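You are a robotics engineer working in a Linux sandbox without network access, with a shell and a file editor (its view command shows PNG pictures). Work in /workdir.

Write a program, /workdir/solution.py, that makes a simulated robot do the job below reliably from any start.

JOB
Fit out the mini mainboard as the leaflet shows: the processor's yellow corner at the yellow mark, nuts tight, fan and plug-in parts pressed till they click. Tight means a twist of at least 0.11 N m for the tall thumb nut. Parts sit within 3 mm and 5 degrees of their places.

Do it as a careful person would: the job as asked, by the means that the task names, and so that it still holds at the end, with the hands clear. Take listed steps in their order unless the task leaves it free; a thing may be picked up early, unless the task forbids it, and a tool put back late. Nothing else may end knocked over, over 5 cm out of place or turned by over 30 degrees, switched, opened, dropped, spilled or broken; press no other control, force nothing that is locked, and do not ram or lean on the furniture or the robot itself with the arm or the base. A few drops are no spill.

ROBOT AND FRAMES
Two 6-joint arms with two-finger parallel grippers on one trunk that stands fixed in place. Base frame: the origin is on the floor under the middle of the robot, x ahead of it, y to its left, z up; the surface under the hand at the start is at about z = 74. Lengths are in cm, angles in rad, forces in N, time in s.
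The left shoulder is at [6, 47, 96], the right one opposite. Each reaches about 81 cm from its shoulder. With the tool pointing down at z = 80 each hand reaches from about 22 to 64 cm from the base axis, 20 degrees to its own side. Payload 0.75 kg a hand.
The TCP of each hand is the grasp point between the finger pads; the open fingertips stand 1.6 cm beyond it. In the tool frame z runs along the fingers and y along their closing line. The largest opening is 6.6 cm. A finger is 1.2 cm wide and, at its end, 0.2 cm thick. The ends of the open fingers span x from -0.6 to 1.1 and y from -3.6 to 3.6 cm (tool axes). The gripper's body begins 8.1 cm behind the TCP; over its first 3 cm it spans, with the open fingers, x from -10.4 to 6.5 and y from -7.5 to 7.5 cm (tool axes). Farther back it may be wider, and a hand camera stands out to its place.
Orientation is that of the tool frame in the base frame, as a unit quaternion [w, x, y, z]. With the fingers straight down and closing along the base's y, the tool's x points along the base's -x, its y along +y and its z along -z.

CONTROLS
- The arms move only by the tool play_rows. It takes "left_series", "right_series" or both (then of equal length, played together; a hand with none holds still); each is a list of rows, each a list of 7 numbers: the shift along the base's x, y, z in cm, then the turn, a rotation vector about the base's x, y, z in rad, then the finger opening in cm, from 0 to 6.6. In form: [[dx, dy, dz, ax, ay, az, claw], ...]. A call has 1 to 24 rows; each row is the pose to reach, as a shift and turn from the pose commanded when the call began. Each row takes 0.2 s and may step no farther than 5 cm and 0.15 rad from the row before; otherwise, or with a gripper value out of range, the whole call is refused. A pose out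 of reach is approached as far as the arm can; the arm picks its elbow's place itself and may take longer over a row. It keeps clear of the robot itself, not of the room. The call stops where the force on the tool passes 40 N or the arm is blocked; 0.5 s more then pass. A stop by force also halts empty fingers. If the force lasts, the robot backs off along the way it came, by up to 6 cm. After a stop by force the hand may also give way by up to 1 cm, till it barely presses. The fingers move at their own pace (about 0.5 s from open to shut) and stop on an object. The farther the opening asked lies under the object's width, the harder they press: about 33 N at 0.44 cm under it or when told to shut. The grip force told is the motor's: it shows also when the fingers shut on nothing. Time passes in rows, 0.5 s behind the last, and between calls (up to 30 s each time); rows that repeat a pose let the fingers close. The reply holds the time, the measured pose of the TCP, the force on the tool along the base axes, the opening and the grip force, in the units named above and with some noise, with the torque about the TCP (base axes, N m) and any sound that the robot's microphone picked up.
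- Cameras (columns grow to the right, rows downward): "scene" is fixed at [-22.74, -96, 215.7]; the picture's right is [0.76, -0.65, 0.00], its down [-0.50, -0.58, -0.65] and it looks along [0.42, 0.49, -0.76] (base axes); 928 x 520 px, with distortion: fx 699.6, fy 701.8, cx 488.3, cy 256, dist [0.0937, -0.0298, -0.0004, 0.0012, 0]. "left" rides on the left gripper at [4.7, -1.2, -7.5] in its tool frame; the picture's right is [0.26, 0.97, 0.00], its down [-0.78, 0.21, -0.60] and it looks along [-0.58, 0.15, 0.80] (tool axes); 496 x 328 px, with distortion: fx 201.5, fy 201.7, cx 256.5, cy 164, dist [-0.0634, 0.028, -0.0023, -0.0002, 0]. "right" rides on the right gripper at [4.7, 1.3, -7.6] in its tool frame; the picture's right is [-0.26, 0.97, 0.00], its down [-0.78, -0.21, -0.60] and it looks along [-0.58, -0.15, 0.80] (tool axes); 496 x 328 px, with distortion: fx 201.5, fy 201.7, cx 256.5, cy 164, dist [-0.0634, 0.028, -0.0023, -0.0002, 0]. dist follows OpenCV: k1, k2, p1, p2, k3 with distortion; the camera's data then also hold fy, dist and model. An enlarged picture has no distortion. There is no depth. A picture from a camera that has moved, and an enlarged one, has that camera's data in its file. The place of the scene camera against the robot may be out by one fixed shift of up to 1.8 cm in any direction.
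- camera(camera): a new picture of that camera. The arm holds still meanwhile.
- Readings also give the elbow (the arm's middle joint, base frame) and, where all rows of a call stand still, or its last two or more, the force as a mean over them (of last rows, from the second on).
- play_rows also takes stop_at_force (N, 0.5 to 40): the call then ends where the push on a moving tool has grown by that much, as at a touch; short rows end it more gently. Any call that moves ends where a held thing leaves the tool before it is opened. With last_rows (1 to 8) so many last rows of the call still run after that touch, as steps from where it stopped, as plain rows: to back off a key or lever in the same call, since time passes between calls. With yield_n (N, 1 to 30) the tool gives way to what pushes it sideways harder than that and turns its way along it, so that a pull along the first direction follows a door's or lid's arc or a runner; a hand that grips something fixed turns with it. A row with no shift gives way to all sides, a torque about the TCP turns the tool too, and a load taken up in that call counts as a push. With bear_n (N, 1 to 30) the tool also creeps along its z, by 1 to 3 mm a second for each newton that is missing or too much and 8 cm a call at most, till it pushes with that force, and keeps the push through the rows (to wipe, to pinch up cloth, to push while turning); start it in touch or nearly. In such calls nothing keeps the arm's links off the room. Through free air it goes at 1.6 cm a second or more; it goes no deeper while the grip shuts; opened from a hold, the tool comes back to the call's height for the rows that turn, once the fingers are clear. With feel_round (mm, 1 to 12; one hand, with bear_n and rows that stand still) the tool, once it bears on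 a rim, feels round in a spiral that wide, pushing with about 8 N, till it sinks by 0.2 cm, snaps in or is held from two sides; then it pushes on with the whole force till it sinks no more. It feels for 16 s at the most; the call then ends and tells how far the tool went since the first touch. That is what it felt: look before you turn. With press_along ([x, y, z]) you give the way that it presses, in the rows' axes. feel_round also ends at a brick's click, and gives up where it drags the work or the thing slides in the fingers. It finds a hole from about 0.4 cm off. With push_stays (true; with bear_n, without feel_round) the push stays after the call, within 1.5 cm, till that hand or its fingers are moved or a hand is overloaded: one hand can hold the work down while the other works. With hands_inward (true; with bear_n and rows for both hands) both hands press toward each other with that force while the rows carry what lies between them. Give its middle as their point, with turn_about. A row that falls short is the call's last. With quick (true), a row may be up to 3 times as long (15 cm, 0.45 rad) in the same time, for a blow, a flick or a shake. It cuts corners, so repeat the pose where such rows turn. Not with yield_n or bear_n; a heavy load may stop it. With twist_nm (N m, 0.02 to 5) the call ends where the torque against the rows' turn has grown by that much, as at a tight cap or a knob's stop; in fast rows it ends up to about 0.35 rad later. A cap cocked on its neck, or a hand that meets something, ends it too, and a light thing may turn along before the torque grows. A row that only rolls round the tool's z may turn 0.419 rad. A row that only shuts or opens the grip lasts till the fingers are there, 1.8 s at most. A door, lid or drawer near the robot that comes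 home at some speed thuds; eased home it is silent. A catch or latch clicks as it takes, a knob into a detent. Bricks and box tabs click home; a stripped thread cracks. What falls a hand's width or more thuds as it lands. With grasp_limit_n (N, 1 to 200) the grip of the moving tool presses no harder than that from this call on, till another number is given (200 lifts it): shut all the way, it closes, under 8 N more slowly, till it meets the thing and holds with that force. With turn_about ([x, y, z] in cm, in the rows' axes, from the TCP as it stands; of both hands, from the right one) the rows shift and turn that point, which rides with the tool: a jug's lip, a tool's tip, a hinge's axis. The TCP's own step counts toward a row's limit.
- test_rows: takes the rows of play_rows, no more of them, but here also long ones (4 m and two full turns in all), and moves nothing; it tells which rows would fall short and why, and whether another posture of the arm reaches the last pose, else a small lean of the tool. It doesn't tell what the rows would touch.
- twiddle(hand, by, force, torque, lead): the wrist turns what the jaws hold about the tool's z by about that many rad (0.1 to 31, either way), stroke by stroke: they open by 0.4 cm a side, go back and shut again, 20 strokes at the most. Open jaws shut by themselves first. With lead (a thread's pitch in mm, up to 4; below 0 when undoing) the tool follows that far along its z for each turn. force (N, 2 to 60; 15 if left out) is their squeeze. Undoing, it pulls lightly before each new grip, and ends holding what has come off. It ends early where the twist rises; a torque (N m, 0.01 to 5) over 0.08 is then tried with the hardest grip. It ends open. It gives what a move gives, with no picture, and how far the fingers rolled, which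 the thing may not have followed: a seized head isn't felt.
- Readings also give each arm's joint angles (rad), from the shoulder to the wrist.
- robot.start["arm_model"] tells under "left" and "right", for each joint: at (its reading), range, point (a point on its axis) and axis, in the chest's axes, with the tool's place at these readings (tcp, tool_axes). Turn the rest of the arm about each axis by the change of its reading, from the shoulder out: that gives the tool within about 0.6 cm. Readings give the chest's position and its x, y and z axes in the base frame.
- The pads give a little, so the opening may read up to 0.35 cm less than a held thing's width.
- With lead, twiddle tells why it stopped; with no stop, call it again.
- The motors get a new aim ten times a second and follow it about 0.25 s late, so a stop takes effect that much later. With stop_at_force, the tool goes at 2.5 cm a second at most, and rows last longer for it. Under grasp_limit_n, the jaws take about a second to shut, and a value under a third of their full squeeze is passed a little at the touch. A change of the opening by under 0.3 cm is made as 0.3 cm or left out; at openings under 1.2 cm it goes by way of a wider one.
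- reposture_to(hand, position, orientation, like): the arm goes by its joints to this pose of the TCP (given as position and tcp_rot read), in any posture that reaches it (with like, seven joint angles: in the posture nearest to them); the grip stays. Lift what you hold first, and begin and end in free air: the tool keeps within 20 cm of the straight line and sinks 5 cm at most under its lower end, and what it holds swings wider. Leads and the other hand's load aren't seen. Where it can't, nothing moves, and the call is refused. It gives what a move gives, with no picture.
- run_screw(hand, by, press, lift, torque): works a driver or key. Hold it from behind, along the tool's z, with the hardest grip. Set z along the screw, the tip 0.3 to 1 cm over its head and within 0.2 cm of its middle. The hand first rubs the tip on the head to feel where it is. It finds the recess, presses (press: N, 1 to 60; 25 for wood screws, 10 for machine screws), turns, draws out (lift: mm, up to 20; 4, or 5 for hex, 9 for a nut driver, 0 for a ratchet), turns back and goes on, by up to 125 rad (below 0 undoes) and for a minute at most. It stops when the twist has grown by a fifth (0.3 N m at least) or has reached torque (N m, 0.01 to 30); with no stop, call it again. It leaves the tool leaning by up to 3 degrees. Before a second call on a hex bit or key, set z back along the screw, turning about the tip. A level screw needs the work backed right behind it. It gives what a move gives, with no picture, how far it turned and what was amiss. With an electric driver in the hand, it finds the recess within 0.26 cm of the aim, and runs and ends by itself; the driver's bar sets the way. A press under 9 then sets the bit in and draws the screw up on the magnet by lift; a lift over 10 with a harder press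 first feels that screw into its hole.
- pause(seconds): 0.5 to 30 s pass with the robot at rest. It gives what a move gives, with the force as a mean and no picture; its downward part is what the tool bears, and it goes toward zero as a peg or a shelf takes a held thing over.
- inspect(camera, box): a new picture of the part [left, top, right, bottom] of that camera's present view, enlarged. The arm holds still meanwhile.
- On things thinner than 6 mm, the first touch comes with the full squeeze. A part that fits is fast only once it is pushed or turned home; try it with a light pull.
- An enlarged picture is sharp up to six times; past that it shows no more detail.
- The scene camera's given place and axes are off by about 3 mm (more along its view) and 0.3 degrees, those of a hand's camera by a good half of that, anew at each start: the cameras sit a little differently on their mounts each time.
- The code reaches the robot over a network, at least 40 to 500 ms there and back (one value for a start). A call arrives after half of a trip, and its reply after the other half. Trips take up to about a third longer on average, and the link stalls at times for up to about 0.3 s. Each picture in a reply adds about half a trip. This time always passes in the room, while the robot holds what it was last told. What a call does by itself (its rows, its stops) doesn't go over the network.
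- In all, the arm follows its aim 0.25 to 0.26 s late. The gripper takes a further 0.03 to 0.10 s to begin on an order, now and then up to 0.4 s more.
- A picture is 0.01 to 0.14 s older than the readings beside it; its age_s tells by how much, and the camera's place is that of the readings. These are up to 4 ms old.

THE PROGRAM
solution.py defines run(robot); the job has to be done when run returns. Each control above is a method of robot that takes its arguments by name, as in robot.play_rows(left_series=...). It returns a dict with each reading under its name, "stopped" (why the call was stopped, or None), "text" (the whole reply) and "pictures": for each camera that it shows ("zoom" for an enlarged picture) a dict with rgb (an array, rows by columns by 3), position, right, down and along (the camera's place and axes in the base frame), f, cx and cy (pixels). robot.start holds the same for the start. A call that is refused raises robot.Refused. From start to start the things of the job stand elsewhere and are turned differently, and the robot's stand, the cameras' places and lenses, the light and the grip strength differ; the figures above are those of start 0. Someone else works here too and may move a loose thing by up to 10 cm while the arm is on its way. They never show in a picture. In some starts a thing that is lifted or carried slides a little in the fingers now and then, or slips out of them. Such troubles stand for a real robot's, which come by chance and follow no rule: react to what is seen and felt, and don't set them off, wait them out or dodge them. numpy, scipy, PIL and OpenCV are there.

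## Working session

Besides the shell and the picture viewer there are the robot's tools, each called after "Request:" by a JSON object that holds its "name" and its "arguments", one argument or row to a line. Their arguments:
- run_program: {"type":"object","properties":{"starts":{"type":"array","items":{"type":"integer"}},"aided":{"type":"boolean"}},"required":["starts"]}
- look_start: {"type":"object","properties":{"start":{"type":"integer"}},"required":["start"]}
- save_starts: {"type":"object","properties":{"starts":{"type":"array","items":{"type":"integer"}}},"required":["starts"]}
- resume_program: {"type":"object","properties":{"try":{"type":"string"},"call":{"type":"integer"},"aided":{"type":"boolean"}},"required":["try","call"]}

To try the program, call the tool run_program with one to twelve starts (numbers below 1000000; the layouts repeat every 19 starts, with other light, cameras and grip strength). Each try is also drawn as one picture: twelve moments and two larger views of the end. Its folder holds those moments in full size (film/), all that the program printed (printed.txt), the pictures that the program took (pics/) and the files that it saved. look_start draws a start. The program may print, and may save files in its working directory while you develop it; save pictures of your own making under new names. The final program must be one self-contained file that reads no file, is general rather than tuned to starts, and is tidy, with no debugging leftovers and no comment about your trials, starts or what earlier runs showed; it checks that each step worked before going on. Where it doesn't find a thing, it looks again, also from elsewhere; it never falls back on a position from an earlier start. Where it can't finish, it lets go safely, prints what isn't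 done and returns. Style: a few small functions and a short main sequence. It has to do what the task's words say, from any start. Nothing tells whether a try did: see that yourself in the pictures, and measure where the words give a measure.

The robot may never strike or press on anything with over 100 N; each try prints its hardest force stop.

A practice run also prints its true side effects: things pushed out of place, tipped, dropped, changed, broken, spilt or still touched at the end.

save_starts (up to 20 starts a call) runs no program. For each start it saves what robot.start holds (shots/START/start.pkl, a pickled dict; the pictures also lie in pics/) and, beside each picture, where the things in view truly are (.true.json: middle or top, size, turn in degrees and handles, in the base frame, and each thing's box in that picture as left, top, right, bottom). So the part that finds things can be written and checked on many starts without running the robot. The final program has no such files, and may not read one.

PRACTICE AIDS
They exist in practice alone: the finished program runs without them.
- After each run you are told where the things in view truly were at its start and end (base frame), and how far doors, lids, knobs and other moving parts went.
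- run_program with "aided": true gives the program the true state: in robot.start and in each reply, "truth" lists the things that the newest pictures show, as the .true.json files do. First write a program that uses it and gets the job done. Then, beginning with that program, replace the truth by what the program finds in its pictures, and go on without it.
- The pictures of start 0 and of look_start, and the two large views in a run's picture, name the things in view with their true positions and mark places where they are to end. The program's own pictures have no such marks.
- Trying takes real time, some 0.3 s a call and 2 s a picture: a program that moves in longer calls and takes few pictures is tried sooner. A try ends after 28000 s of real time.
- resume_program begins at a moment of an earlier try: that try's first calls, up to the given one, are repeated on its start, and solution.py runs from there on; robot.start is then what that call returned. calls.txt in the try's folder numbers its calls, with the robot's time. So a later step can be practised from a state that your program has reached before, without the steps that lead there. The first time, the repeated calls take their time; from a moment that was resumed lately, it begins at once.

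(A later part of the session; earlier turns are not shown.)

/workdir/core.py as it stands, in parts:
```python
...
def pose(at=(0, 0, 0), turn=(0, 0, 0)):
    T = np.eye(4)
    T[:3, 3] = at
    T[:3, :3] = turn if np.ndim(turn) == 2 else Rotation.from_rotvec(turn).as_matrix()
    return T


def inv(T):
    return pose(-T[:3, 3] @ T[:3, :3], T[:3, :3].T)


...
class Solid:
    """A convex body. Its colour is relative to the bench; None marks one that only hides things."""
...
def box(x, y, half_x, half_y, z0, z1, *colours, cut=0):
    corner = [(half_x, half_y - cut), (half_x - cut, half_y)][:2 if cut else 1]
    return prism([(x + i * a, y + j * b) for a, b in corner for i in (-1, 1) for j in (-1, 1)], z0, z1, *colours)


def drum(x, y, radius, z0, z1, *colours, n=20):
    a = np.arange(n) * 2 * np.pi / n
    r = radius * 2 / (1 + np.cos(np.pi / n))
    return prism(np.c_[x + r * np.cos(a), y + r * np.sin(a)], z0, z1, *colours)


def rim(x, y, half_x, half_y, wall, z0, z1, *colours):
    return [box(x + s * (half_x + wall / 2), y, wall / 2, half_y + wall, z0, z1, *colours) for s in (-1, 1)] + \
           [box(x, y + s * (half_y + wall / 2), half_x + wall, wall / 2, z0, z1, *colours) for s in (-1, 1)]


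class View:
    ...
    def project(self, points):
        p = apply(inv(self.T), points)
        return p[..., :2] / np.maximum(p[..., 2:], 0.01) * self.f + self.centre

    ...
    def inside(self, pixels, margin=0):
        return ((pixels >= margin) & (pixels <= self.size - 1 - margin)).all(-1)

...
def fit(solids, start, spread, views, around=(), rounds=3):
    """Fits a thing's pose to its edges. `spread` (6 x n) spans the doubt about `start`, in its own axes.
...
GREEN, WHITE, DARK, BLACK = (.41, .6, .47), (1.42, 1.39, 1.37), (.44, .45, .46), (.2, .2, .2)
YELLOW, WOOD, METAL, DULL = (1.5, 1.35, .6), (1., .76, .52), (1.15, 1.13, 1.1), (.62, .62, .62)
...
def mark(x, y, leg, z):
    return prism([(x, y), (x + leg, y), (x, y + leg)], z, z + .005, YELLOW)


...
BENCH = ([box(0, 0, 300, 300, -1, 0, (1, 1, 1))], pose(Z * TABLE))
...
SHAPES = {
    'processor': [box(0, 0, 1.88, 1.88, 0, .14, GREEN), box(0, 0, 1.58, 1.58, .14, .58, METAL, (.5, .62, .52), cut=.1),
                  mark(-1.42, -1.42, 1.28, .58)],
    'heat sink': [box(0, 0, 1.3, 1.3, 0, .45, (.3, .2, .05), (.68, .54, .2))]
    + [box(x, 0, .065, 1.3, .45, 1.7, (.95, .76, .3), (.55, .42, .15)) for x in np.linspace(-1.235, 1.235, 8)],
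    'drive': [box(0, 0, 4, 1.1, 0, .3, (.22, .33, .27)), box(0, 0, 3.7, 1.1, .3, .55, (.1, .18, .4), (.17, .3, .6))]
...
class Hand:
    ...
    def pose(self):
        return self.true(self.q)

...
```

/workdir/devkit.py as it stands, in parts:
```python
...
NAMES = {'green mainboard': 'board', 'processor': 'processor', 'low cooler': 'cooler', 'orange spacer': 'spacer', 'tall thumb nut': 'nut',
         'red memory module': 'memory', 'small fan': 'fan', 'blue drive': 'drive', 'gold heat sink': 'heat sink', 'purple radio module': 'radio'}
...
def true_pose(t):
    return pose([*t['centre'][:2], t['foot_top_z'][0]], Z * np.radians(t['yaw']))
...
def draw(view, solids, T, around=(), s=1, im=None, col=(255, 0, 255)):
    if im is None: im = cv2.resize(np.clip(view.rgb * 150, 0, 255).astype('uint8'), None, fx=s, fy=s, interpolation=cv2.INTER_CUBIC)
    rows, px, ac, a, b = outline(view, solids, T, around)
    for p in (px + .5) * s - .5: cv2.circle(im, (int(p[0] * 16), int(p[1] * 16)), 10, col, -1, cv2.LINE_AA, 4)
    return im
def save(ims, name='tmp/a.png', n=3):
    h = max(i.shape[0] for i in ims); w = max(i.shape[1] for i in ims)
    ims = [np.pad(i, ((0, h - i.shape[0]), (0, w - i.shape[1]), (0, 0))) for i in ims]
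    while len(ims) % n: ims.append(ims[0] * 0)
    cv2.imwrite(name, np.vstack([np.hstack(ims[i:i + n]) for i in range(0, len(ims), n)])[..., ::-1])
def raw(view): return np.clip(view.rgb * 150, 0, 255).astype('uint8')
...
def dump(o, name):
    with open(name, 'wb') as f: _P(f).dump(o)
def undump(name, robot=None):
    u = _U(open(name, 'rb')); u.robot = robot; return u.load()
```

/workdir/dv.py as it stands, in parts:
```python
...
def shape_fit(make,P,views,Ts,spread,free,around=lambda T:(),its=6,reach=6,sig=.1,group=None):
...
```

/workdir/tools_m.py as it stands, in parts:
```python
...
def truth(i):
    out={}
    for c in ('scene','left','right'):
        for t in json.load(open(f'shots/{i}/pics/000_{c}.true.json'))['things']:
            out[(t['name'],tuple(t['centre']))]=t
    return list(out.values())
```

```bash
cd /workdir && cat dv.py t5.py mp.py e5.py e4.py e3.py build.py tools_m.py
```

```text
from vis import *
import pickle
def campose(p):
    R=np.array([p['right'],p['down'],p['along']]).T; u,_,vt=np.linalg.svd(R)
    return pose(p['position'],u@vt)
def white_of(rgb):
    a=rgb.reshape(-1,3).astype(float); s=(a.max(1)-a.min(1))/(a.max(1)+1); m=(s<.2)&(a.max(1)>90)&(a.max(1)<200)
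    return np.median(a[m],0) if m.sum()>500 else np.array([150.,155,150])
def mkview(p,white=None): return View(p,campose(p),white_of(p['rgb']) if white is None else white)
def draw(view,solids,T,around=(),s=2,im=None,col=(255,0,255)):
    if im is None: im=cv2.resize(np.clip(view.rgb*150,0,255).astype('uint8'),None,fx=s,fy=s,interpolation=cv2.INTER_CUBIC)
    rows,px,ac,a,b=outline(view,solids,T,around)
    for p in (px+.5)*s-.5: cv2.circle(im,(int(p[0]*16),int(p[1]*16)),14,col,-1,cv2.LINE_AA,4)
    return im
def save(ims,name='tmp/a.png',n=2):
    h=max(i.shape[0] for i in ims); w=max(i.shape[1] for i in ims)
    ims=[np.pad(i,((0,h-i.shape[0]),(0,w-i.shape[1]),(0,0))) for i in ims]
    while len(ims)%n: ims.append(ims[0]*0)
    cv2.imwrite(name,np.vstack([np.hstack(ims[i:i+n]) for i in range(0,len(ims),n)])[...,::-1])
def shape_fit(make,P,views,Ts,spread,free,around=lambda T:(),its=6,reach=6,sig=.1,group=None):
    "joint fit of shape parameters and per-view poses"
    P=dict(P); P0=dict(P)
    for it in range(its):
        nf=len(free); N=nf+6*len(views); G=group or list(range(len(views)))
        if group is None: S=make(P); D=[make({**P,k:P[k]+1e-3}) for k in free]
        blocks=[]
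        for i,(v,T) in enumerate(zip(views,Ts)):
            if group: S=make(P,i); D=[make({**P,k:P[k]+1e-3},i) for k in free]
            rows,px,ac,a,b=outline(v,S,T,around(T)); i=G[i]
            if len(rows)<10: continue
            sc,sl=edge_scores(v,px,ac,a,b,reach); place,worth=peaks(sc,sl,reach)
            J=np.zeros((len(rows),N)); J[:,nf+6*i:nf+6*i+6]=motion(v,T,rows[:,:3],ac)*spread
            k,e0,e1=rows[:,6:9].astype(int).T; off=np.cumsum([0]+[len(s.corners) for s in S])[k]
            for j,d in enumerate(D):
                C=np.vstack([s.corners for s in d]); p=C[off+e0]+rows[:,9:]*(C[off+e1]-C[off+e0])
                J[:,j]=((v.project(apply(T,p))-px)*ac).sum(1)*1e3*sig
            blocks.append((J,place,worth))
        J,place,worth=map(np.vstack,zip(*blocks)); move=np.zeros(N); st=np.r_[[(P[k]-P0[k])/sig for k in free],np.zeros(N-nf)]
        for tol in np.array([4,3,2,1.5,1])*(1 if it<its-2 else .5):
            miss=place-(J@move)[:,None]; w=worth/(1+(miss/tol)**2)**2; best=np.arange(len(J)),w.argmax(1); w,miss=w[best],miss[best]
            H=J.T@(J*w[:,None])+np.eye(N); move+=np.linalg.solve(H,J.T@(w*miss)-move-st)
        for j,k in enumerate(free): P[k]+=move[j]*sig
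        Ts=[nudged(T,move[nf+6*i:nf+6*i+6]*spread) for i,T in zip(G,Ts)]
    sd=np.sqrt(np.diag(np.linalg.inv(H)))[:nf]*sig
    print('inl',np.mean(abs(miss)<1).round(2),' '.join(f'{k}={P[k]:.3f}'+('?' if s>.02 else '') for k,s in zip(free,sd)))
    return P,Ts
def colours_of(views,S,Ts,around=lambda T:()):
    acc={}
    for v,T in zip(views,Ts):
        g=np.stack(np.meshgrid(np.arange(4,v.size[0]-4,3),np.arange(4,v.size[1]-4,3)),-1).reshape(-1,2).astype(float)
        far,c,n=trace(v,g,[(S,T),*around(T),*v.covers]); ok=np.isfinite(c[:,0]); seen=v.rgb[g[:,1].astype(int),g[:,0].astype(int)]
        for k in np.unique(c[ok].round(2),axis=0):
            m=ok&(abs(c.round(2)-k).max(1)<1e-6)
            if m.sum()>10: acc.setdefault(tuple(map(float,k)),[]).append(np.median(seen[m],0))
    for k,v in acc.items(): print(k,len(v),np.median(v,0).round(2),np.std(v,0).round(2))
exec(open('core.py').read()); exec(open('devkit.py').read()); exec(open('ecal.py').read())
src=open('dv.py').read(); exec(src[src.index('def shape_fit'):])
import json,glob
V=[];Ts=[]
for run in ('013_start5','013_start4'):
    hands,board,park,n,S=undump(f'runs/{run}/cal.pkl')
    for f in sorted(glob.glob(f'runs/{run}/pics/*zoom.png')):
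        p=json.load(open(f[:-3]+'json')); p['rgb']=cv2.imread(f)[...,::-1]
        for h,q,seen in S:
            if abs(inverse(h.side,camera_pose(p)@inv(h.given_mount))-q).max()<1e-3:
                v=View(p,h.mount,h.white); v.covers=[(finger_shape(6.6,.3,None),np.eye(4))]; V.append(v); Ts.append(seen)
print(len(V))
mirror=(.22,.37,.29); DK=(.35,.35,.36)
PB=dict(pl=9.3,plz=.3,pcb=8.5,z0=.9,z=1.06,cx=-2.2,cy=1.2,ch=1.92,cw=.2,cz=1.41,cf=1.2,gh=1.75,rx=-7.2,ry=1.2,rhx=1.04,rhy=1.64,rz=1.44,dx=-3.6,dy=-6.2,dhx=4.24,dhy=1.34,dz=1.44,hx=2.6,hy=-6.2,hh=1.35,hw=.2,hz=1.44,hf=1.1,
 s1=4.95,s2=7.25,sy=.8,sl=6.7,sw=.3,sz=1.75,ew=.4,el=.5,ez=1.95,kx=5.9,ky=-7.76,khx=1.5,khy=.45,kz=2.14,st=3.75,sx=-2.2,sy2=1.2,sr=.2,stz=3.85,tx=-5.3,ty=-1.15,tl=.92,
 capx=-4.4,capd=.8,capy=5.8,capr=.27,capz=1.87,py0=6.8,py1=8.5,p0=-6.6,p1=-4.5,p2=-2.4,p3=-.2,p4=2.,h0=2.45,h1=2.53,h2=1.75,h3=2.53,h4=2.03,w0=.78,w1=.73,w2=.78,w3=.73,w4=.58,sc=8.,scr=.24,scz=1.25)
def bm(P):
    g=type('P',(),P); z=g.z
    S=[box(0,0,g.pl,g.pl,0,g.plz,DARK,(.28,.28,.28),cut=.4),box(0,0,g.pcb,g.pcb,g.z0,z,GREEN,cut=.1)]
    S+=rim(g.cx,g.cy,g.ch,g.ch,g.cw,z,g.cz,WHITE,DULL)+[box(g.cx,g.cy,g.ch,g.ch,z,g.cf,WHITE),box(g.cx,g.cy,g.gh,g.gh,z,g.cf+.01,(1.05,.88,.46))]
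    S+=[box(g.rx,g.ry,g.rhx,g.rhy,z,g.rz,DK,BLACK),box(g.dx,g.dy,g.dhx,g.dhy,z,g.dz,DK,BLACK),*rim(g.hx,g.hy,g.hh,g.hh,g.hw,z,g.hz,WHITE,DULL),box(g.hx,g.hy,g.hh,g.hh,z,g.hf+.05,WHITE)]
    for x in (g.s1,g.s2):
        S+=[box(x,g.sy,g.sw,g.sl,z,g.sz,(.24,)*3,(.13,)*3)]+[box(x,g.sy+s*(g.sl+g.el/2),g.ew,g.el/2,z,g.ez,WHITE,DULL) for s in (-1,1)]
    S+=[box(g.kx,g.ky,g.khx,g.khy,z,g.kz,WHITE,DULL),mark(g.tx,g.ty,g.tl,z)]
    S+=[drum(g.sx+i*g.st,g.sy2+j*g.st,g.sr,z,g.stz,METAL,DULL,n=12) for i in (-1,1) for j in (-1,1)]
    S+=[drum(g.capx+k*g.capd,g.capy,g.capr,z,g.capz,METAL,mirror,n=12) for k in range(6)]
    S+=[box(P[f'p{k}'],(g.py0+g.py1)/2,P[f'w{k}'],(g.py1-g.py0)/2,z,P[f'h{k}'],METAL,mirror) for k in range(5)]
    S+=[drum(i*g.sc,j*g.sc,g.scr,z,g.scz,METAL,n=12) for i in (-1,1) for j in (-1,1)]
    return S
P,Ts=shape_fit(bm,PB,V,Ts,np.array([.1,.1,.1,.005,.005,.005]),[k for k in PB if k not in ('st','z','cx','cy')],lambda T:[(BENCH[0],T)],reach=4,its=4)
dump((P,V,Ts),'tmp/board2.pkl')
save([draw(V[i],bm(P),Ts[i],[(BENCH[0],Ts[i])],3)[200:900,400:1140] for i in (5,13)],n=2)
from mf import *
import sys
def G(P): return type('P',(),P)
PURPLE,BLUE,RED,ORANGE,WOOD,ALU=(.7,.45,1.),(.25,.45,.9),(1.,.2,.25),(1.4,.75,.35),(1.1,.85,.55),(1.2,1.2,1.2)
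def processor(P):
    g=G(P); return [box(0,0,g.h,g.h,0,g.z1,GREEN),box(0,0,g.l,g.l,g.z1,g.z2,(1.2,1.2,1.2),cut=.1),prism([(-g.t,-g.t),(-g.t+g.tl,-g.t),(-g.t,-g.t+g.tl)],g.z2,g.z2+.005,YELLOW),
      box(0,0,g.s,g.s,-1.4,g.sz,WOOD),box(0,0,1.,1.,g.sz,0,WOOD)]
def cooler(P):
    g=G(P); S=[box(0,0,g.bx,g.by,g.b0,g.b1,(.4,.4,.4),(.8,.8,.8))]
    S+=[box(x,0,g.ft,g.by,g.b1,g.fz,ALU,(.6,.6,.6)) for x in np.linspace(-g.fx,g.fx,14)]
    for s in (-1,1): S+=[box(s*g.t,0,g.tw,g.tl,g.t0,g.tz,ALU,(.6,.6,.6)),box(0,s*g.t,g.tl,g.tw,g.t0,g.tz,ALU,(.6,.6,.6))]
    for i in (-1,1):
      for j in (-1,1):
        S+=[drum(i*g.e,j*g.e,g.r,g.e0,g.e1,ALU),drum(i*g.e,j*g.e,g.hr,g.e1,g.e1+.005,(.35,.35,.35),n=12),prism([(i*(a+s*g.w),j*(a-s*g.w)) for a in (2.,3.45) for s in (-1,1)],g.e0,g.e1-.001,ALU)]
    return S
def spacer(P):
    g=G(P); return [drum(0,0,g.r,0,g.z,ORANGE,(.8,.35,.15)),drum(0,0,g.hr,g.z,g.z+.005,(.4,.15,.08),n=12)]
def nut(P):
    g=G(P); return [drum(0,0,g.sr,0,g.z1,(.2,.2,.2),(.2,.2,.2)),drum(0,0,g.r,g.z1,g.z2,(.35,.35,.38),(.2,.2,.2))]
def memory(P):
    g=G(P); return [box(0,0,g.w,g.l,g.z0,g.z,RED,(.7,.1,.1)),box(0,0,g.pw,g.pl,0,g.z0,GOLD)]
def fan(P):
    g=G(P); return [box(0,0,g.h,g.h,0,g.z,(.4,.4,.42),(.22,.22,.22),cut=g.c),drum(0,0,g.r,g.z,g.z+.005,None),drum(0,0,g.hub,g.z,g.hz,(1.3,1.3,1.3))]
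def drive(P):
    g=G(P); return [box(0,0,g.l,g.w,0,g.z0,(.2,.3,.22)),box(g.x,0,g.fl,g.fw,g.z0,g.z,BLUE)]
def sink(P):
    g=G(P); return [box(0,0,g.h,g.h,0,g.z0,(.3,.2,.05),(.7,.6,.2))]+[box(x,0,g.ft,g.fl,g.z0,g.z,(1.1,.9,.35),(.6,.5,.15)) for x in np.linspace(-g.fx,g.fx,8)]
def radio(P):
    g=G(P); return [box(0,0,g.w,g.l,0,g.z0,PURPLE),box(g.x,g.y,g.uw,g.ul,g.z0,g.z,PURPLE),box(g.x,g.ly,g.lw,g.ll,g.z,g.z+.005,(1.3,1.3,1.3))]
M={'processor':(processor,dict(h=1.875,z1=.2,l=1.6,z2=.6,t=1.5,tl=1.3,s=2.5,sz=-1.),[]),
'low cooler':(cooler,dict(bx=2.7,by=2.7,b0=0.,b1=.7,ft=.06,fx=2.64,fz=2.7,t=2.65,tw=.08,tl=1.3,t0=2.4,tz=3.,e=3.75,r=.7,hr=.25,e0=.46,e1=.66,w=.35),['e']),
'orange spacer':(spacer,dict(r=.6,z=1.2,hr=.23),[]),
'tall thumb nut':(nut,dict(sr=.5,z1=2.1,r=1.,z2=3.3),[]),
'red memory module':(memory,dict(w=.35,l=6.65,z0=.5,z=3.3,pw=.07,pl=6.65),[]),
'small fan':(fan,dict(h=2.5,z=1.2,c=.25,r=2.4,hub=.85,hz=1.22),[]),
'blue drive':(drive,dict(l=4.,w=1.1,z0=.3,x=0.,fl=3.7,fw=1.05,z=1.2),[]),
'gold heat sink':(sink,dict(h=1.3,z0=.4,ft=.05,fl=1.3,fx=1.25,z=1.7),[]),
'purple radio module':(radio,dict(w=.8,l=1.4,z0=.6,x=0.,y=0.,uw=.7,ul=1.1,z=1.3,ly=0.,lw=.5,ll=.85),[])}
def gather(name):
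    out=[]
    for t,z,side,r,pic in pickle.load(open('runs/010_start5/data.pkl','rb')):
        if t['name']==name:
            v=mkview(z,white_of(pic['rgb'])); v.covers=[([Solid(s.corners*[1.1,1,1]+[0,0,.15]) for s in fingers(pickle.load(open('tmp/pf.pkl','rb')),6.5)],toolpose(r,side))]
            out.append((t,v,True))
    for st in (8,15,18):
        Zs=pickle.load(open(f'runs/006_start{st}/zooms.pkl','rb'))
        for t,z in Zs[5:]:
            if t['name']==name and t['tilt']==0: out.append((t,mkview(z,white_of(Zs[-1][1]['rgb'])),False))
    return out
if __name__=='__main__':
  for name in M:
    if not any(a in name for a in sys.argv[1:]): continue
    make,P,fixed=M[name]; V=[];Ts=[]
    for t,v,hand in gather(name)[:8]:
        T0=pose([*t['centre'][:2],t['foot_top_z'][0]],Z*np.radians(t['yaw'])); ar=[(BENCH,pose([0,0,73.9]))]
        best=(0,-1)
        rng=np.random.default_rng(0)
        for k in range(12 if hand else 2):
            T1=nudged(T0,np.r_[rng.normal(size=2)*(1.2 if hand else .5),0,0,0,0])
            ar=[(BENCH,T1@pose([0,0,73.5-t['foot_top_z'][0]]))]
            T,sh,_=fit(make(P),T1,np.array([.6,.6,.4,.04,.04,.05] if hand else [.6,.6,.1,.003,.003,.01]),[v],ar,rounds=5)
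            if sh>best[1]: best=(T,sh)
        print(name,hand,round(best[1],2),offset(T0,best[0]).round(2))
        if best[1]>.3: V.append(v); Ts.append(best[0])
    dz=73.9-t['foot_top_z'][0]; around=lambda T:[(BENCH,T@pose([0,0,dz]))]
    P,Ts=shape_fit(make,P,V,Ts,np.array([.1,.1,.03,.01,.01,.01]),[k for k in P if k not in fixed],around,reach=8,its=6)
    colours_of(V,make(P),Ts)
    ims=[cv2.resize(draw(v,make(P),T,around(T),1),(496,324)) for v,T in list(zip(V,Ts))[:6]]
    save(ims,f'tmp/m_{name.split()[-1]}.png',3); pickle.dump((P,V,Ts),open(f'tmp/m_{name}.pkl','wb'))
def run(robot):
    robot = Proxy(robot, 50)
    (L, R), board, park, n, _ = undump('/workdir/runs/017_start4/cal.pkl', robot); out = []
    g = 0
    for h in (L, R):
        az = np.arctan2(*(board[:3, 3] - SHOULDERS[h.side])[1::-1])
        for dyaw, lean, dist, at in ((0, .35, 17, (0, -3)), (1.2, .2, 16, (-3, 0)), (-1.2, .2, 16, (3, 0)), (2.3, -.1, 17, (0, 0)), (-2.3, -.1, 17, (0, -2)), (.3, -.35, 17, (0, 0))):
            T = aimed(h, apply(board, np.r_[at, 1.]), az + dyaw, lean, dist); T[2, 3] = max(T[2, 3], 81.5)
            if not reachable(h, T): print('skip'); continue
            h.swing(shifted(T, Z * 4)); h.go(T); robot.pause(seconds=2)
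            v = h.look(corners(BOARD[:1], board)); B, sh, _ = fit(BOARD, board, spread_about(board, h.pose, .3, .015), [v], [(BENCH[0], board)], rounds=5)
            vs = [v]
            for c, r in (((-2.2, 1.2), 3), ((-6.5, 0), 3), ((-6, -6), 3), ((1, -6), 3), ((6, -6), 2.5), ((6, 6.5), 2.5), ((-5, 6), 3), ((0, 6), 3)):
                pts = apply(board, np.array([[c[0] + i * r, c[1] + j * r, 1.5] for i, j in CORNERS]))
                px = v.project(pts.mean(0)[None])
                if v.inside(px, 10).all() and not np.isfinite(trace(v, px, v.covers)[0]).any(): vs.append(h.look(pts))
            for u in vs: u.rgb = u.rgb.astype('float16'); out.append((g, u, B))
            g += 1; print(round(sh, 2), len(vs), end=' ')
            h.go(shifted(T, Z * 4))
        h.swing(park[h])
    dump(out, 'o.pkl')
def run(robot):
    robot = Proxy(robot, 71)
    (L, R), board, park, n, held = undump('/workdir/runs/017_start4/hover.pkl', robot); seat = pose((*SOCKET, 1.2))
    goal = board @ seat; rng = np.random.default_rng(0); T = goal @ inv(held)
    f = lambda: f'{where(L, held, goal)[:3]}'
    for k, d in enumerate([(0, 0), (.1, 0), (0, .1), (-.1, 0), (0, -.1), (.2, 0), (0, .2), (-.2, 0), (0, -.2), (.3, 0), (0, -.3), (0, 0)]):
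        U = shifted(board @ seat @ inv(held), np.r_[d, 0])
        L.go(shifted(U, Z * 2)); L.go(shifted(U, Z * .7), .5); a = f()
        L.go(shifted(U, -Z * .1), .4); b = f()
        held = measure(L, 'processor', held, [(BOARD, board), BENCH])
        board = board_near(L, board, seat[:3, 3], [(hide(SHAPES['processor']), L.pose @ held)]); goal = board @ seat
        print('==', d, a, b, where(L, held, goal), L.force)
    save(IMS[:2] + IMS[10:12] + IMS[18:20], 'o.png', 2)
def run(robot):
    robot = Proxy(robot)
    hands, board, park, sightings = calibrate(robot); L, R = hands
    dump((hands, board, park, robot.n, sightings), 'cal.pkl'); print('call', robot.n)
    P = true_pose(truth_of(robot, 'processor')[0]); seat = pose((*SOCKET, 1.2))
    G = choose(L, [P, board @ seat], np.arange(4) * np.pi / 2, .22, .58)
    held = pick(L, 'processor', P, G, 4.4)
    L.go(shifted(L.pose, Z * 4)); L.swing(shifted(board @ seat @ inv(held), Z * 8)); L.go(shifted(board @ seat @ inv(held), Z * 2), 1)
    board = board_near(L, board, seat[:3, 3], [(hide(SHAPES['processor']), L.pose @ held)])
    held = measure(L, 'processor', held, [(BOARD, board), BENCH])
    dump((hands, board, park, robot.n, held), 'hover.pkl'); print('call', robot.n)
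    goal = board @ seat; rng = np.random.default_rng(0)
    for k in range(12):
        T = shifted(goal @ inv(held), np.r_[rng.normal(size=2) * .03, 0])
        L.go(shifted(T, Z * 2)); L.go(shifted(T, Z * .8), .5); a = where(L, held, goal)
        st = L.go(shifted(T, -Z * .4), .3, stop_at_force=4); print(k, st, a[:3], where(L, held, goal), L.force)
        L.send([shifted(L.aim, -Z * .5)] * 2); print('      pushed', where(L, held, goal), L.force, extra(L.reply)[70:])
        L.go(shifted(L.pose, Z * 1.5))
    held = measure(L, 'processor', held, [(BOARD, board), BENCH])
    save(IMS, 'o.png')
import sys,glob
parts=[open(f).read() for f in sorted(glob.glob('/workdir/src/[0-9]*.py'))]
core=''.join(p.rstrip('\n')+'\n\n\n' for p in parts).rstrip('\n')+'\n'
open('/workdir/core.py','w').write(core)
extra=''.join('\n\n'+open(f).read() for f in (['/workdir/devkit.py']+sys.argv[1:] if sys.argv[1:] else []))
open('/workdir/solution.py','w').write(core+extra)
import pickle, json, numpy as np, cv2
def load(i): return pickle.load(open(f'shots/{i}/start.pkl','rb'))
def truth(i):
    out={}
    for c in ('scene','left','right'):
        for t in json.load(open(f'shots/{i}/pics/000_{c}.true.json'))['things']:
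            out[(t['name'],tuple(t['centre']))]=t
    return list(out.values())
```

View /workdir/start0/pics/000_scene.png

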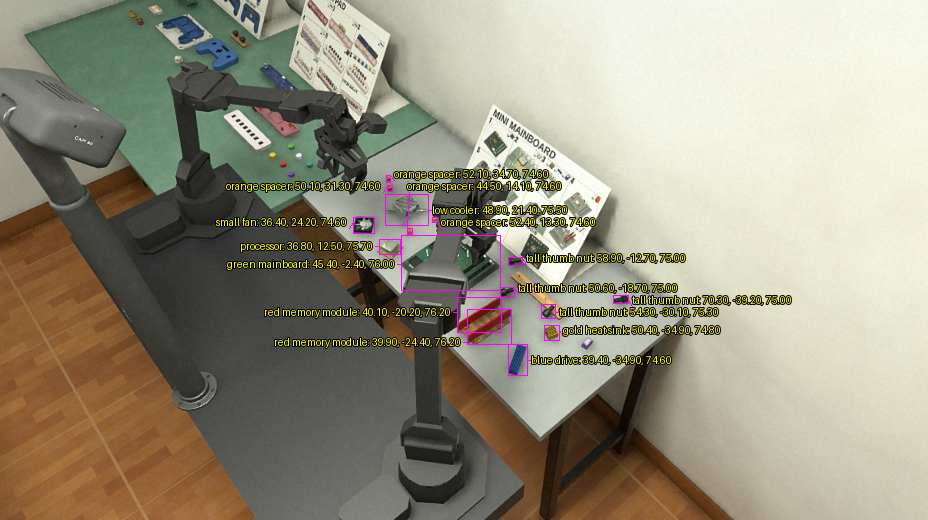

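```bash
cd /workdir && python3 build.py && cat > t6.py <<'EOF'
exec(open('core.py').read()); exec(open('devkit.py').read()); exec(open('ecal.py').read())
src=open('dv.py').read(); exec(src[src.index('def shape_fit'):])
s5=open('t5.py').read(); exec(s5[s5.index('mirror='):s5.index('P,Ts=shape_fit')])
D=undump('runs/020_start4/o.pkl')
for g,v,B in D: v.rgb=v.rgb.astype('float32')
print(len(D),[g for g,v,B in D])
save([raw(v) for g,v,B in D[:12]],n=3)
EOF
python3 t6.py
```

```text
58 [0, 0, 0, 0, 0, 0, 0, 1, 1, 1, 1, 1, 1, 2, 2, 2, 2, 2, 3, 3, 3, 3, 3, 3, 3, 4, 4, 4, 4, 4, 5, 5, 5, 5, 5, 5, 5, 5, 6, 6, 6, 6, 6, 6, 7, 7, 7, 7, 7, 7, 7, 7, 8, 8, 8, 8, 8, 8]
```

View /workdir/tmp/a.png

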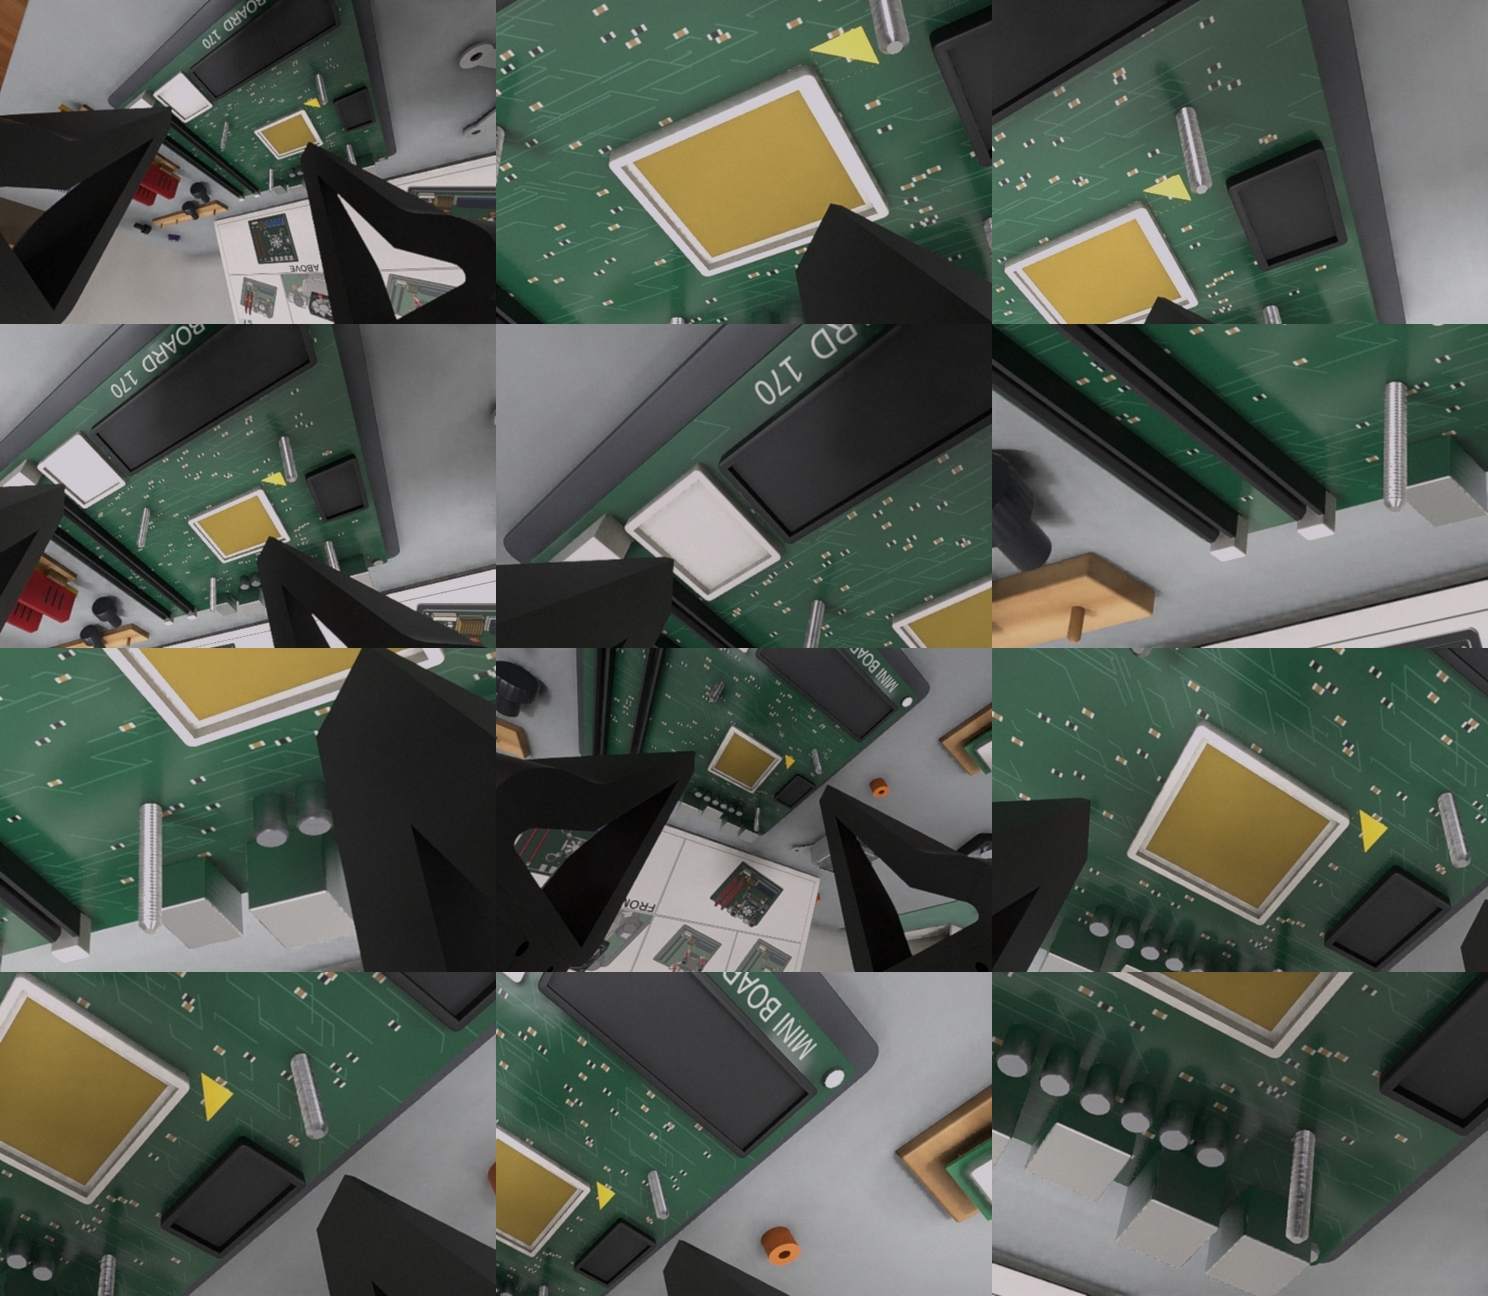

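```bash
cd /workdir && cat > t6.py <<'EOF'
exec(open('core.py').read()); exec(open('devkit.py').read()); exec(open('ecal.py').read())
src=open('dv.py').read(); exec(src[src.index('def shape_fit'):])
D=undump('runs/020_start4/o.pkl')
for g,v,B in D: v.rgb=v.rgb.astype('float32')
mirror=(.22,.37,.29); DK=(.3,.3,.31)
PB=dict(pl=9.3,plz=.3,pcb=8.5,z0=.9,z=1.06,cx=-2.2,cy=1.2,ch=1.92,cw=.2,cz=1.56,cf=1.36,gh=1.75,rx=-7.2,ry=1.2,rhx=.84,rhy=1.44,rw=.2,rz=1.5,rf=1.3,dx=-3.6,dy=-6.2,dhx=4.04,dhy=1.14,dz=1.5,df=1.3,hx=2.6,hy=-6.2,hh=1.35,hw=.2,hz=1.5,hf=1.3,
 s1=5.,s2=7.3,sy=.8,sl=6.75,sw=.3,sz=1.7,ew=.36,el=.5,ez=2.,kx=5.9,ky=-7.76,khx=1.5,khy=.45,kz=2.14,st=3.75,sx=-2.2,sy2=1.2,sr=.2,stz=3.85,stt=4.,str=.12,tx=-5.3,ty=-1.15,tl=.92,
 capx=-4.4,capd=.8,capy=5.8,capr=.27,capz=1.87,py0=6.8,py1=8.5,p0=-6.6,p1=-4.5,p2=-2.4,p3=-.2,p4=2.,h0=2.45,h1=2.53,h2=1.75,h3=2.53,h4=2.03,w0=.78,w1=.73,w2=.78,w3=.73,w4=.58,sc=8.,scr=.24,scz=1.25)
def bm(P,i=0):
    g=type('P',(),P); z=g.z
    S=[box(0,0,g.pl,g.pl,0,g.plz,DARK,(.28,.28,.28),cut=.4),box(0,0,g.pcb,g.pcb,g.z0,z,GREEN,cut=.1)]
    S+=rim(g.cx,g.cy,g.ch,g.ch,g.cw,z,g.cz,WHITE,(.8,.8,.8))+[box(g.cx,g.cy,g.ch,g.ch,z,g.cf,WHITE),box(g.cx,g.cy,g.gh,g.gh,z,g.cf+.005,(1.05,.88,.36))]
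    S+=rim(g.rx,g.ry,g.rhx,g.rhy,g.rw,z,g.rz,DK,(.14,)*3)+[box(g.rx,g.ry,g.rhx,g.rhy,z,g.rf,DK)]
    S+=rim(g.dx,g.dy,g.dhx,g.dhy,g.rw,z,g.dz,DK,(.14,)*3)+[box(g.dx,g.dy,g.dhx,g.dhy,z,g.df,DK)]
    S+=[*rim(g.hx,g.hy,g.hh,g.hh,g.hw,z,g.hz,WHITE,(.8,.8,.8)),box(g.hx,g.hy,g.hh,g.hh,z,g.hf,WHITE)]
    for x in (g.s1,g.s2):
        S+=[box(x,g.sy,g.sw,g.sl,z,g.sz,(.2,)*3,(.12,)*3)]+[box(x,g.sy+s*(g.sl+g.el/2),g.ew,g.el/2,z,g.ez,WHITE,DULL) for s in (-1,1)]
    S+=[box(g.kx,g.ky,g.khx,g.khy,z,g.kz,WHITE,DULL),mark(g.tx,g.ty,g.tl,z)]
    a=np.arange(12)*np.pi/6
    S+=[Solid([(g.sx+i*g.st+r*np.cos(t),g.sy2+j*g.st+r*np.sin(t),h) for r,h in ((g.sr,z),(g.sr,g.stz),(g.str,g.stt)) for t in a],METAL,(.8,.8,.8)) for i in (-1,1) for j in (-1,1)]
    S+=[drum(g.capx+k*g.capd,g.capy,g.capr,z,g.capz,(.9,.9,.95),mirror,n=12) for k in range(6)]
    S+=[box(P[f'p{k}'],(g.py0+g.py1)/2,P[f'w{k}'],(g.py1-g.py0)/2,z,P[f'h{k}'],METAL,mirror) for k in range(5)]
    S+=[drum(i*g.sc,j*g.sc,g.scr,z,g.scz,METAL,n=12) for i in (-1,1) for j in (-1,1)]
    return S
if __name__=='__main__':
  import functools
  cache={}
  def make(P,i=0):
    k=tuple(P.values())
    if k not in cache:
        if len(cache)>200: cache.clear()
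        cache[k]=bm(P)
    return cache[k]
  V=[v for g,v,B in D]; G=[g for g,v,B in D]; Ts=[B for g,v,B in D]
  P,Ts=shape_fit(make,PB,V,Ts,np.array([.1,.1,.1,.005,.005,.005]),[k for k in PB if k not in ('st','z','cx','cy')],lambda T:[(BENCH[0],T)],reach=10,its=6,group=G)
  dump((P,Ts),'tmp/board3.pkl')
  save([draw(V[i],bm(P),Ts[i],[(BENCH[0],Ts[i])],1) for i in range(12)],n=3)
EOF
time python3 t6.py
```

```text
inl 0.85 pl=9.283 plz=0.260 pcb=8.474 z0=0.797 ch=1.921 cw=0.196 cz=1.388 cf=1.201 gh=1.744 rx=-7.201 ry=1.202 rhx=0.845 rhy=1.448 rw=0.190 rz=1.428 rf=1.195 dx=-3.594 dy=-6.193 dhx=4.033 dhy=1.137 dz=1.458 df=1.219 hx=2.596 hy=-6.192 hh=1.343 hw=0.195 hz=1.446 hf=1.120 s1=4.930 s2=7.227 sy=0.796 sl=6.696 sw=0.281 sz=1.703 ew=0.269 el=0.490 ez=1.931 kx=5.895 ky=-7.744 khx=1.491 khy=0.443 kz=2.130 sx=-2.202 sy2=1.209 sr=0.198 stz=3.822 stt=3.934? str=0.205 tx=-5.303 ty=-1.152 tl=0.923 capx=-4.390 capd=0.798 capy=5.785 capr=0.271 capz=1.860 py0=6.810 py1=8.489 p0=-6.590 p1=-4.495 p2=-2.396 p3=-0.215 p4=1.982 h0=2.422 h1=2.518 h2=1.719 h3=2.513 h4=2.016 w0=0.788 w1=0.739 w2=0.786 w3=0.728 w4=0.579 sc=7.990 scr=0.241 scz=1.240
real	0m26.908s
user	0m30.932s
sys	0m2.082s
```

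View /workdir/tmp/a.png

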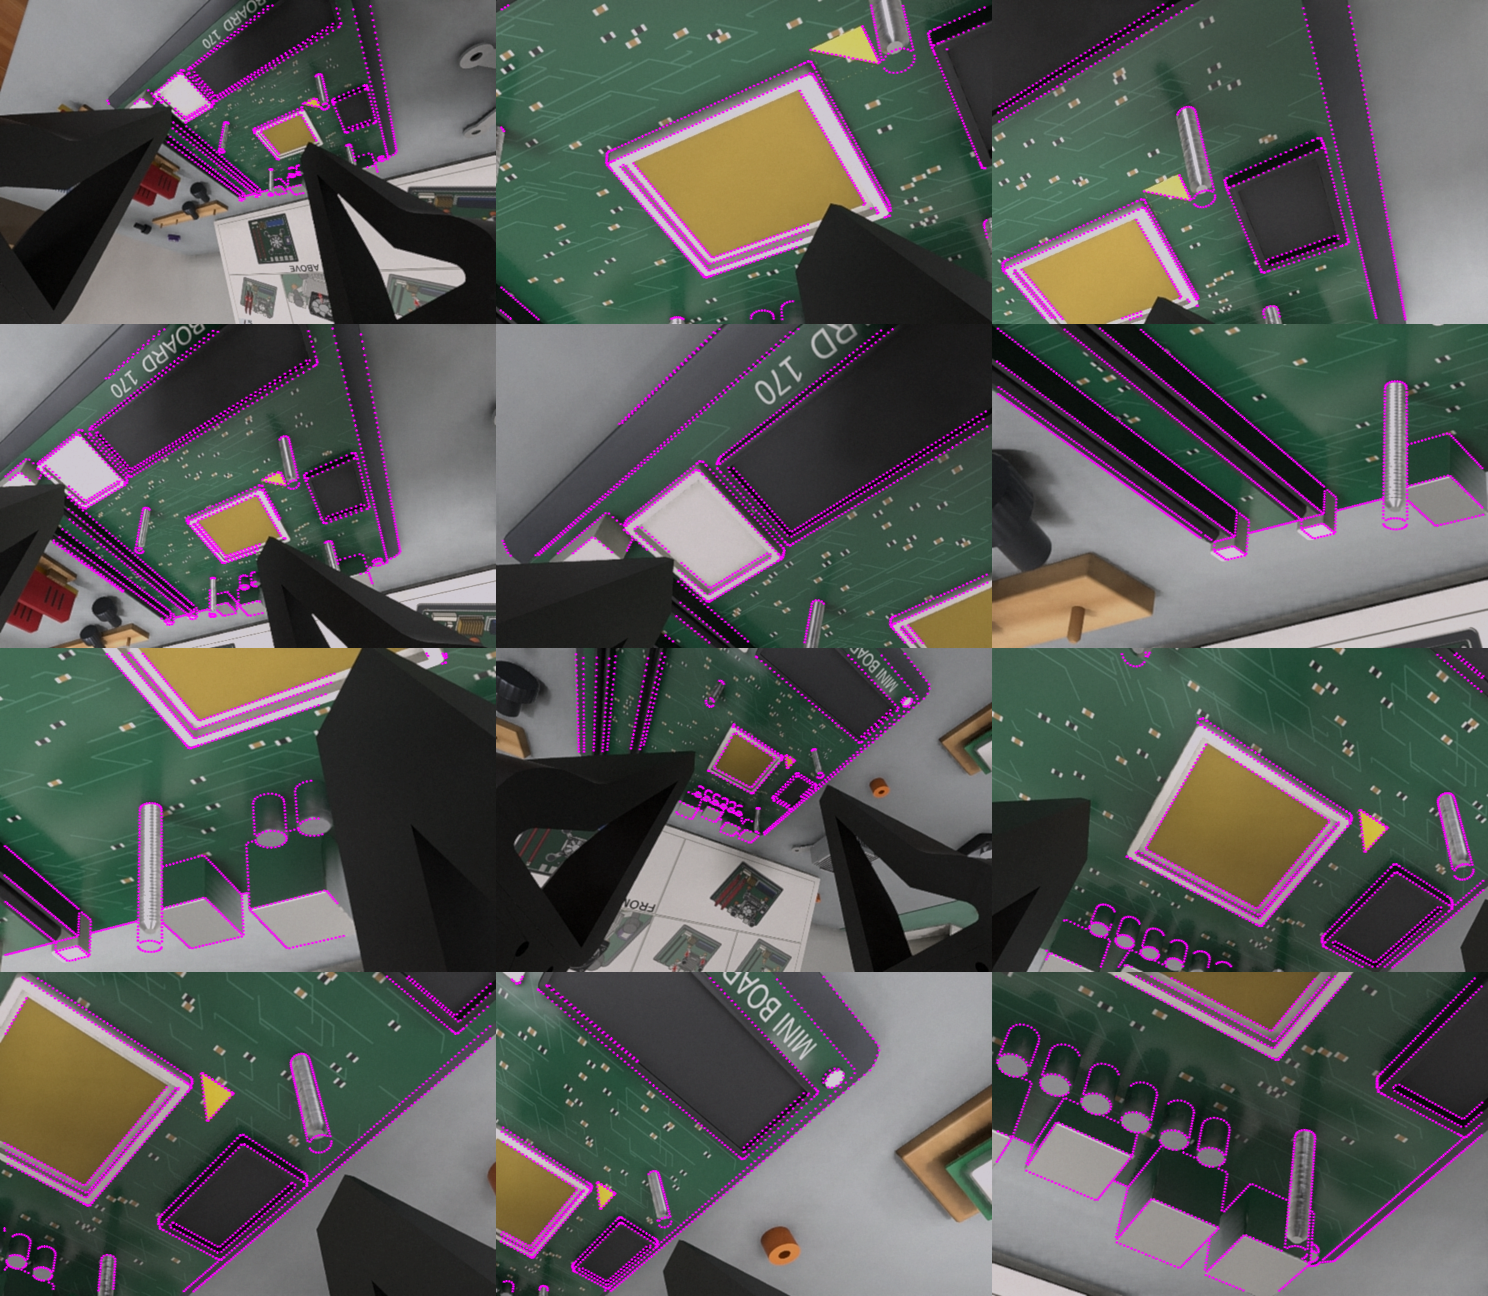

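```bash
cd /workdir && python3 - <<'EOF'
from tools_m import *
seen=set()
for t in truth(4)+truth(0):
    if t['name'] not in seen: seen.add(t['name']); print({k:v for k,v in t.items() if k!='box'})
EOF
sed -i 's/stz=3.85,stt=4.,str=.12/stz=3.55,stt=3.66,str=.12/; s/s1=5.,s2=7.3,sy=.8,sl=6.75/s1=4.93,s2=7.23,sy=.8,sl=6.7/' t6.py; python3 t6.py; ls runs/018* runs/019*; tail -20 runs/019*/printed.txt
```

```text
{'name': 'green mainboard', 'centre': [40.8, 2.9, 76.0], 'size': [18.6, 18.6, 4.0], 'yaw': -92.0, 'tilt': 0, 'foot_top_z': [74.0, 78.0]}
{'name': 'processor', 'centre': [30.9, 19.0, 75.7], 'size': [3.8, 3.8, 0.6], 'yaw': -93.0, 'tilt': 0, 'foot_top_z': [75.4, 76.0]}
{'name': 'low cooler', 'centre': [46.3, 20.5, 75.5], 'size': [8.9, 8.8, 3.0], 'yaw': -86.0, 'tilt': 0, 'foot_top_z': [74.0, 77.0]}
{'name': 'orange spacer', 'centre': [46.1, 35.7, 74.6], 'size': [1.2, 1.2, 1.2], 'yaw': -87.0, 'tilt': 0, 'foot_top_z': [74.0, 75.2]}
{'name': 'tall thumb nut', 'centre': [46.2, -10.0, 75.0], 'size': [2.0, 2.0, 3.3], 'yaw': -21.0, 'tilt': 90, 'foot_top_z': [74.0, 76.0]}
{'name': 'red memory module', 'centre': [35.7, -9.8, 76.2], 'size': [0.7, 13.3, 3.3], 'yaw': -92.0, 'tilt': 0, 'foot_top_z': [74.6, 77.9]}
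{'name': 'small fan', 'centre': [37.3, 34.9, 74.6], 'size': [5.0, 5.0, 1.2], 'yaw': -148.0, 'tilt': 0, 'foot_top_z': [74.0, 75.2]}
{'name': 'blue drive', 'centre': [33.8, -25.6, 74.6], 'size': [8.0, 2.2, 1.2], 'yaw': -75.0, 'tilt': 0, 'foot_top_z': [74.0, 75.2]}
{'name': 'gold heat sink', 'centre': [28.1, -21.5, 74.8], 'size': [2.6, 2.6, 1.7], 'yaw': -44.0, 'tilt': 0, 'foot_top_z': [74.0, 75.7]}
inl 0.86 pl=9.282 plz=0.260 pcb=8.472 z0=0.794 ch=1.920 cw=0.196 cz=1.387 cf=1.200 gh=1.744 rx=-7.200 ry=1.202 rhx=0.845 rhy=1.448 rw=0.190 rz=1.427 rf=1.194 dx=-3.594 dy=-6.192 dhx=4.032 dhy=1.137 dz=1.457 df=1.218 hx=2.596 hy=-6.191 hh=1.343 hw=0.195 hz=1.446 hf=1.120 s1=4.929 s2=7.226 sy=0.795 sl=6.695 sw=0.281 sz=1.703 ew=0.269 el=0.490 ez=1.930 kx=5.894 ky=-7.743 khx=1.491 khy=0.443 kz=2.129 sx=-2.203 sy2=1.209 sr=0.201 stz=3.528 stt=3.642? str=0.107? tx=-5.303 ty=-1.151 tl=0.923 capx=-4.390 capd=0.798 capy=5.785 capr=0.270 capz=1.859 py0=6.809 py1=8.489 p0=-6.590 p1=-4.495 p2=-2.396 p3=-0.215 p4=1.981 h0=2.421 h1=2.517 h2=1.718 h3=2.512 h4=2.015 w0=0.788 w1=0.739 w2=0.786 w3=0.728 w4=0.579 sc=7.989 scr=0.241 scz=1.240
runs/018_start4:
calls.txt
film
film.png
pics
printed.txt
solution.py

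runs/019_start4:
calls.txt
film
film.png
o.png
pics
printed.txt
solution.py
board 0.8 [0.02 0.01 0.01] [-0.    0.07  0.04]
== (0.2, 0) [-4.26 -0.66  3.87] [0.29 2.84 3.59] [ 0.63  2.99  3.19  0.48  0.05 -0.  ] [-4.2  5.5  5.7]
held 0.34 moved [ 0.34  0.11 -0.24] [-0.45 -0.89  0.92]
board 0.81 [-0.04 -0.02  0.02] [-0.1 -0.1 -0. ]
== (0, 0.2) [-1.77 -0.47  7.22] [2.81 3.19 9.94] [ 2.19  0.   11.99  1.82 -0.33 -1.08] [-2.1  2.4  0.8]
held 0.38 moved [ 0.21  0.19 -0.06] [-0.35 -1.1   0.94]
board 0.83 [ 0.01  0.   -0.  ] [-0.02 -0.05  0.04]
== (-0.2, 0) [ 4.03  2.26 19.28] [ 4.61  2.39 12.77] [ 2.71 -0.03 13.09  2.17 -0.69 -1.03] [ 0.4 -0.9  1.9]
held 0.17 moved [ 0.23 -0.01  0.03] [-0.43 -0.23  0.1 ]
board 0.75 [0.   0.03 0.01] [-0.17 -0.1   0.05]
== (0, -0.2) [ 5.51  5.8  20.29] [ 5.23  3.97 10.18] [ 5.56  1.21  8.87  0.99 -0.31 -0.08] [-0.7  1.7  1.8]
held 0.26 moved [-0.02  0.31 -0.14] [-0.68  1.    0.18]
board 0.79 [ 0.01 -0.   -0.03] [-0.03  0.01  0.03]
== (0.3, 0) [ 5.43  9.24 21.63] [ 6.27  8.12 12.22] [ 3.17  7.95 13.26  0.44 -0.42 -0.35] [ 0.9 -1.   1. ]
held 0.11 moved [0.32 0.09 0.01] [-0.28 -0.42  0.9 ]
board 0.77 [0.01 0.01 0.  ] [-0.07 -0.04 -0.04]
== (0, -0.3) [ 7.71  3.9  18.66] [ 7.67  4.58 11.99] [ 7.05  0.94  9.93  1.6  -0.79 -0.81] [ 0.5 -0.4  0.8]
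held 0.33 moved [ 0.31  0.21 -0.05] [-0.57  0.57  0.19]
board 0.88 [-0.01 -0.02  0.01] [-0.02  0.   -0.  ]
== (0, 0) [ 5.02  4.21 21.34] [ 3.93  3.67 11.03] [ 2.58  0.63 11.12  0.49 -0.28 -0.3 ] [-2.1  2.5  0.5]
```

```bash
cd /workdir && cat > t7.py <<'EOF'
exec(open('t6.py').read().split("if __name__")[0])
from tools_m import truth
P,Ts=undump('tmp/board3.pkl'); V=[v for g,v,B in D]
for v,T in zip(V,Ts): 
    v.covers=[(s,inv(T)@U) for s,U in v.covers]; v.T=inv(T)@v.T
tr=truth(4); B=true_pose([t for t in tr if 'mainboard' in t['name']][0]); ims=[]
for t in tr:
    k=NAMES[t['name']]
    if k in ('board',) or t['tilt']: continue
    T=inv(B)@true_pose(t); vs=[v for v in V if v.inside(v.project(T[:3,3][None]),15).all()]
    gs={tuple(v.T[:3,3].round()) for v in vs}
    if len(gs)<2: continue
    U,sh,d=fit(SHAPES[k],T,np.array([.2,.2,.3,.003,.003,.02]),vs,[(BENCH[0],pose([0,0,-.5]))],5)
    print(k,len(vs),len(gs),round(sh,2),T[:3,3],U[:3,3]-T[:3,3]); ims+=[draw(v,SHAPES[k],U,[(BENCH[0],pose([0,0,-.5]))]) for v in vs[:2]]
save(ims[:9])
EOF
python3 t7.py
```

```text
processor 4 4 0.62 [-15.74 -10.46   1.4 ] [ 0.15 -0.18 -0.24]
cooler 3 3 0.58 [-17.78   4.88   0.  ] [-0.01  0.   -0.28]
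spacer 2 2 0.79 [-32.96   4.15   0.  ] [ 0.04  0.01 -0.25]
spacer 3 3 0.09 [-27.77  18.84   0.  ] [-0.01  0.03  0.2 ]
spacer 9 5 0.97 [-13.4   -2.97   0.  ] [ 0.   -0.02 -0.31]
memory 7 6 0.41 [12.87 -4.65  0.6 ] [-0.04 -0.29 -0.25]
memory 7 6 0.3 [17.07 -4.61  0.6 ] [ 0.1  -0.27 -0.4 ]
drive 2 2 0.39 [28.73 -6.    0.  ] [ 0.   -0.01  0.02]
heat sink 3 3 0.56 [ 24.83 -11.84   0.  ] [-0.06 -0.08 -0.14]
```

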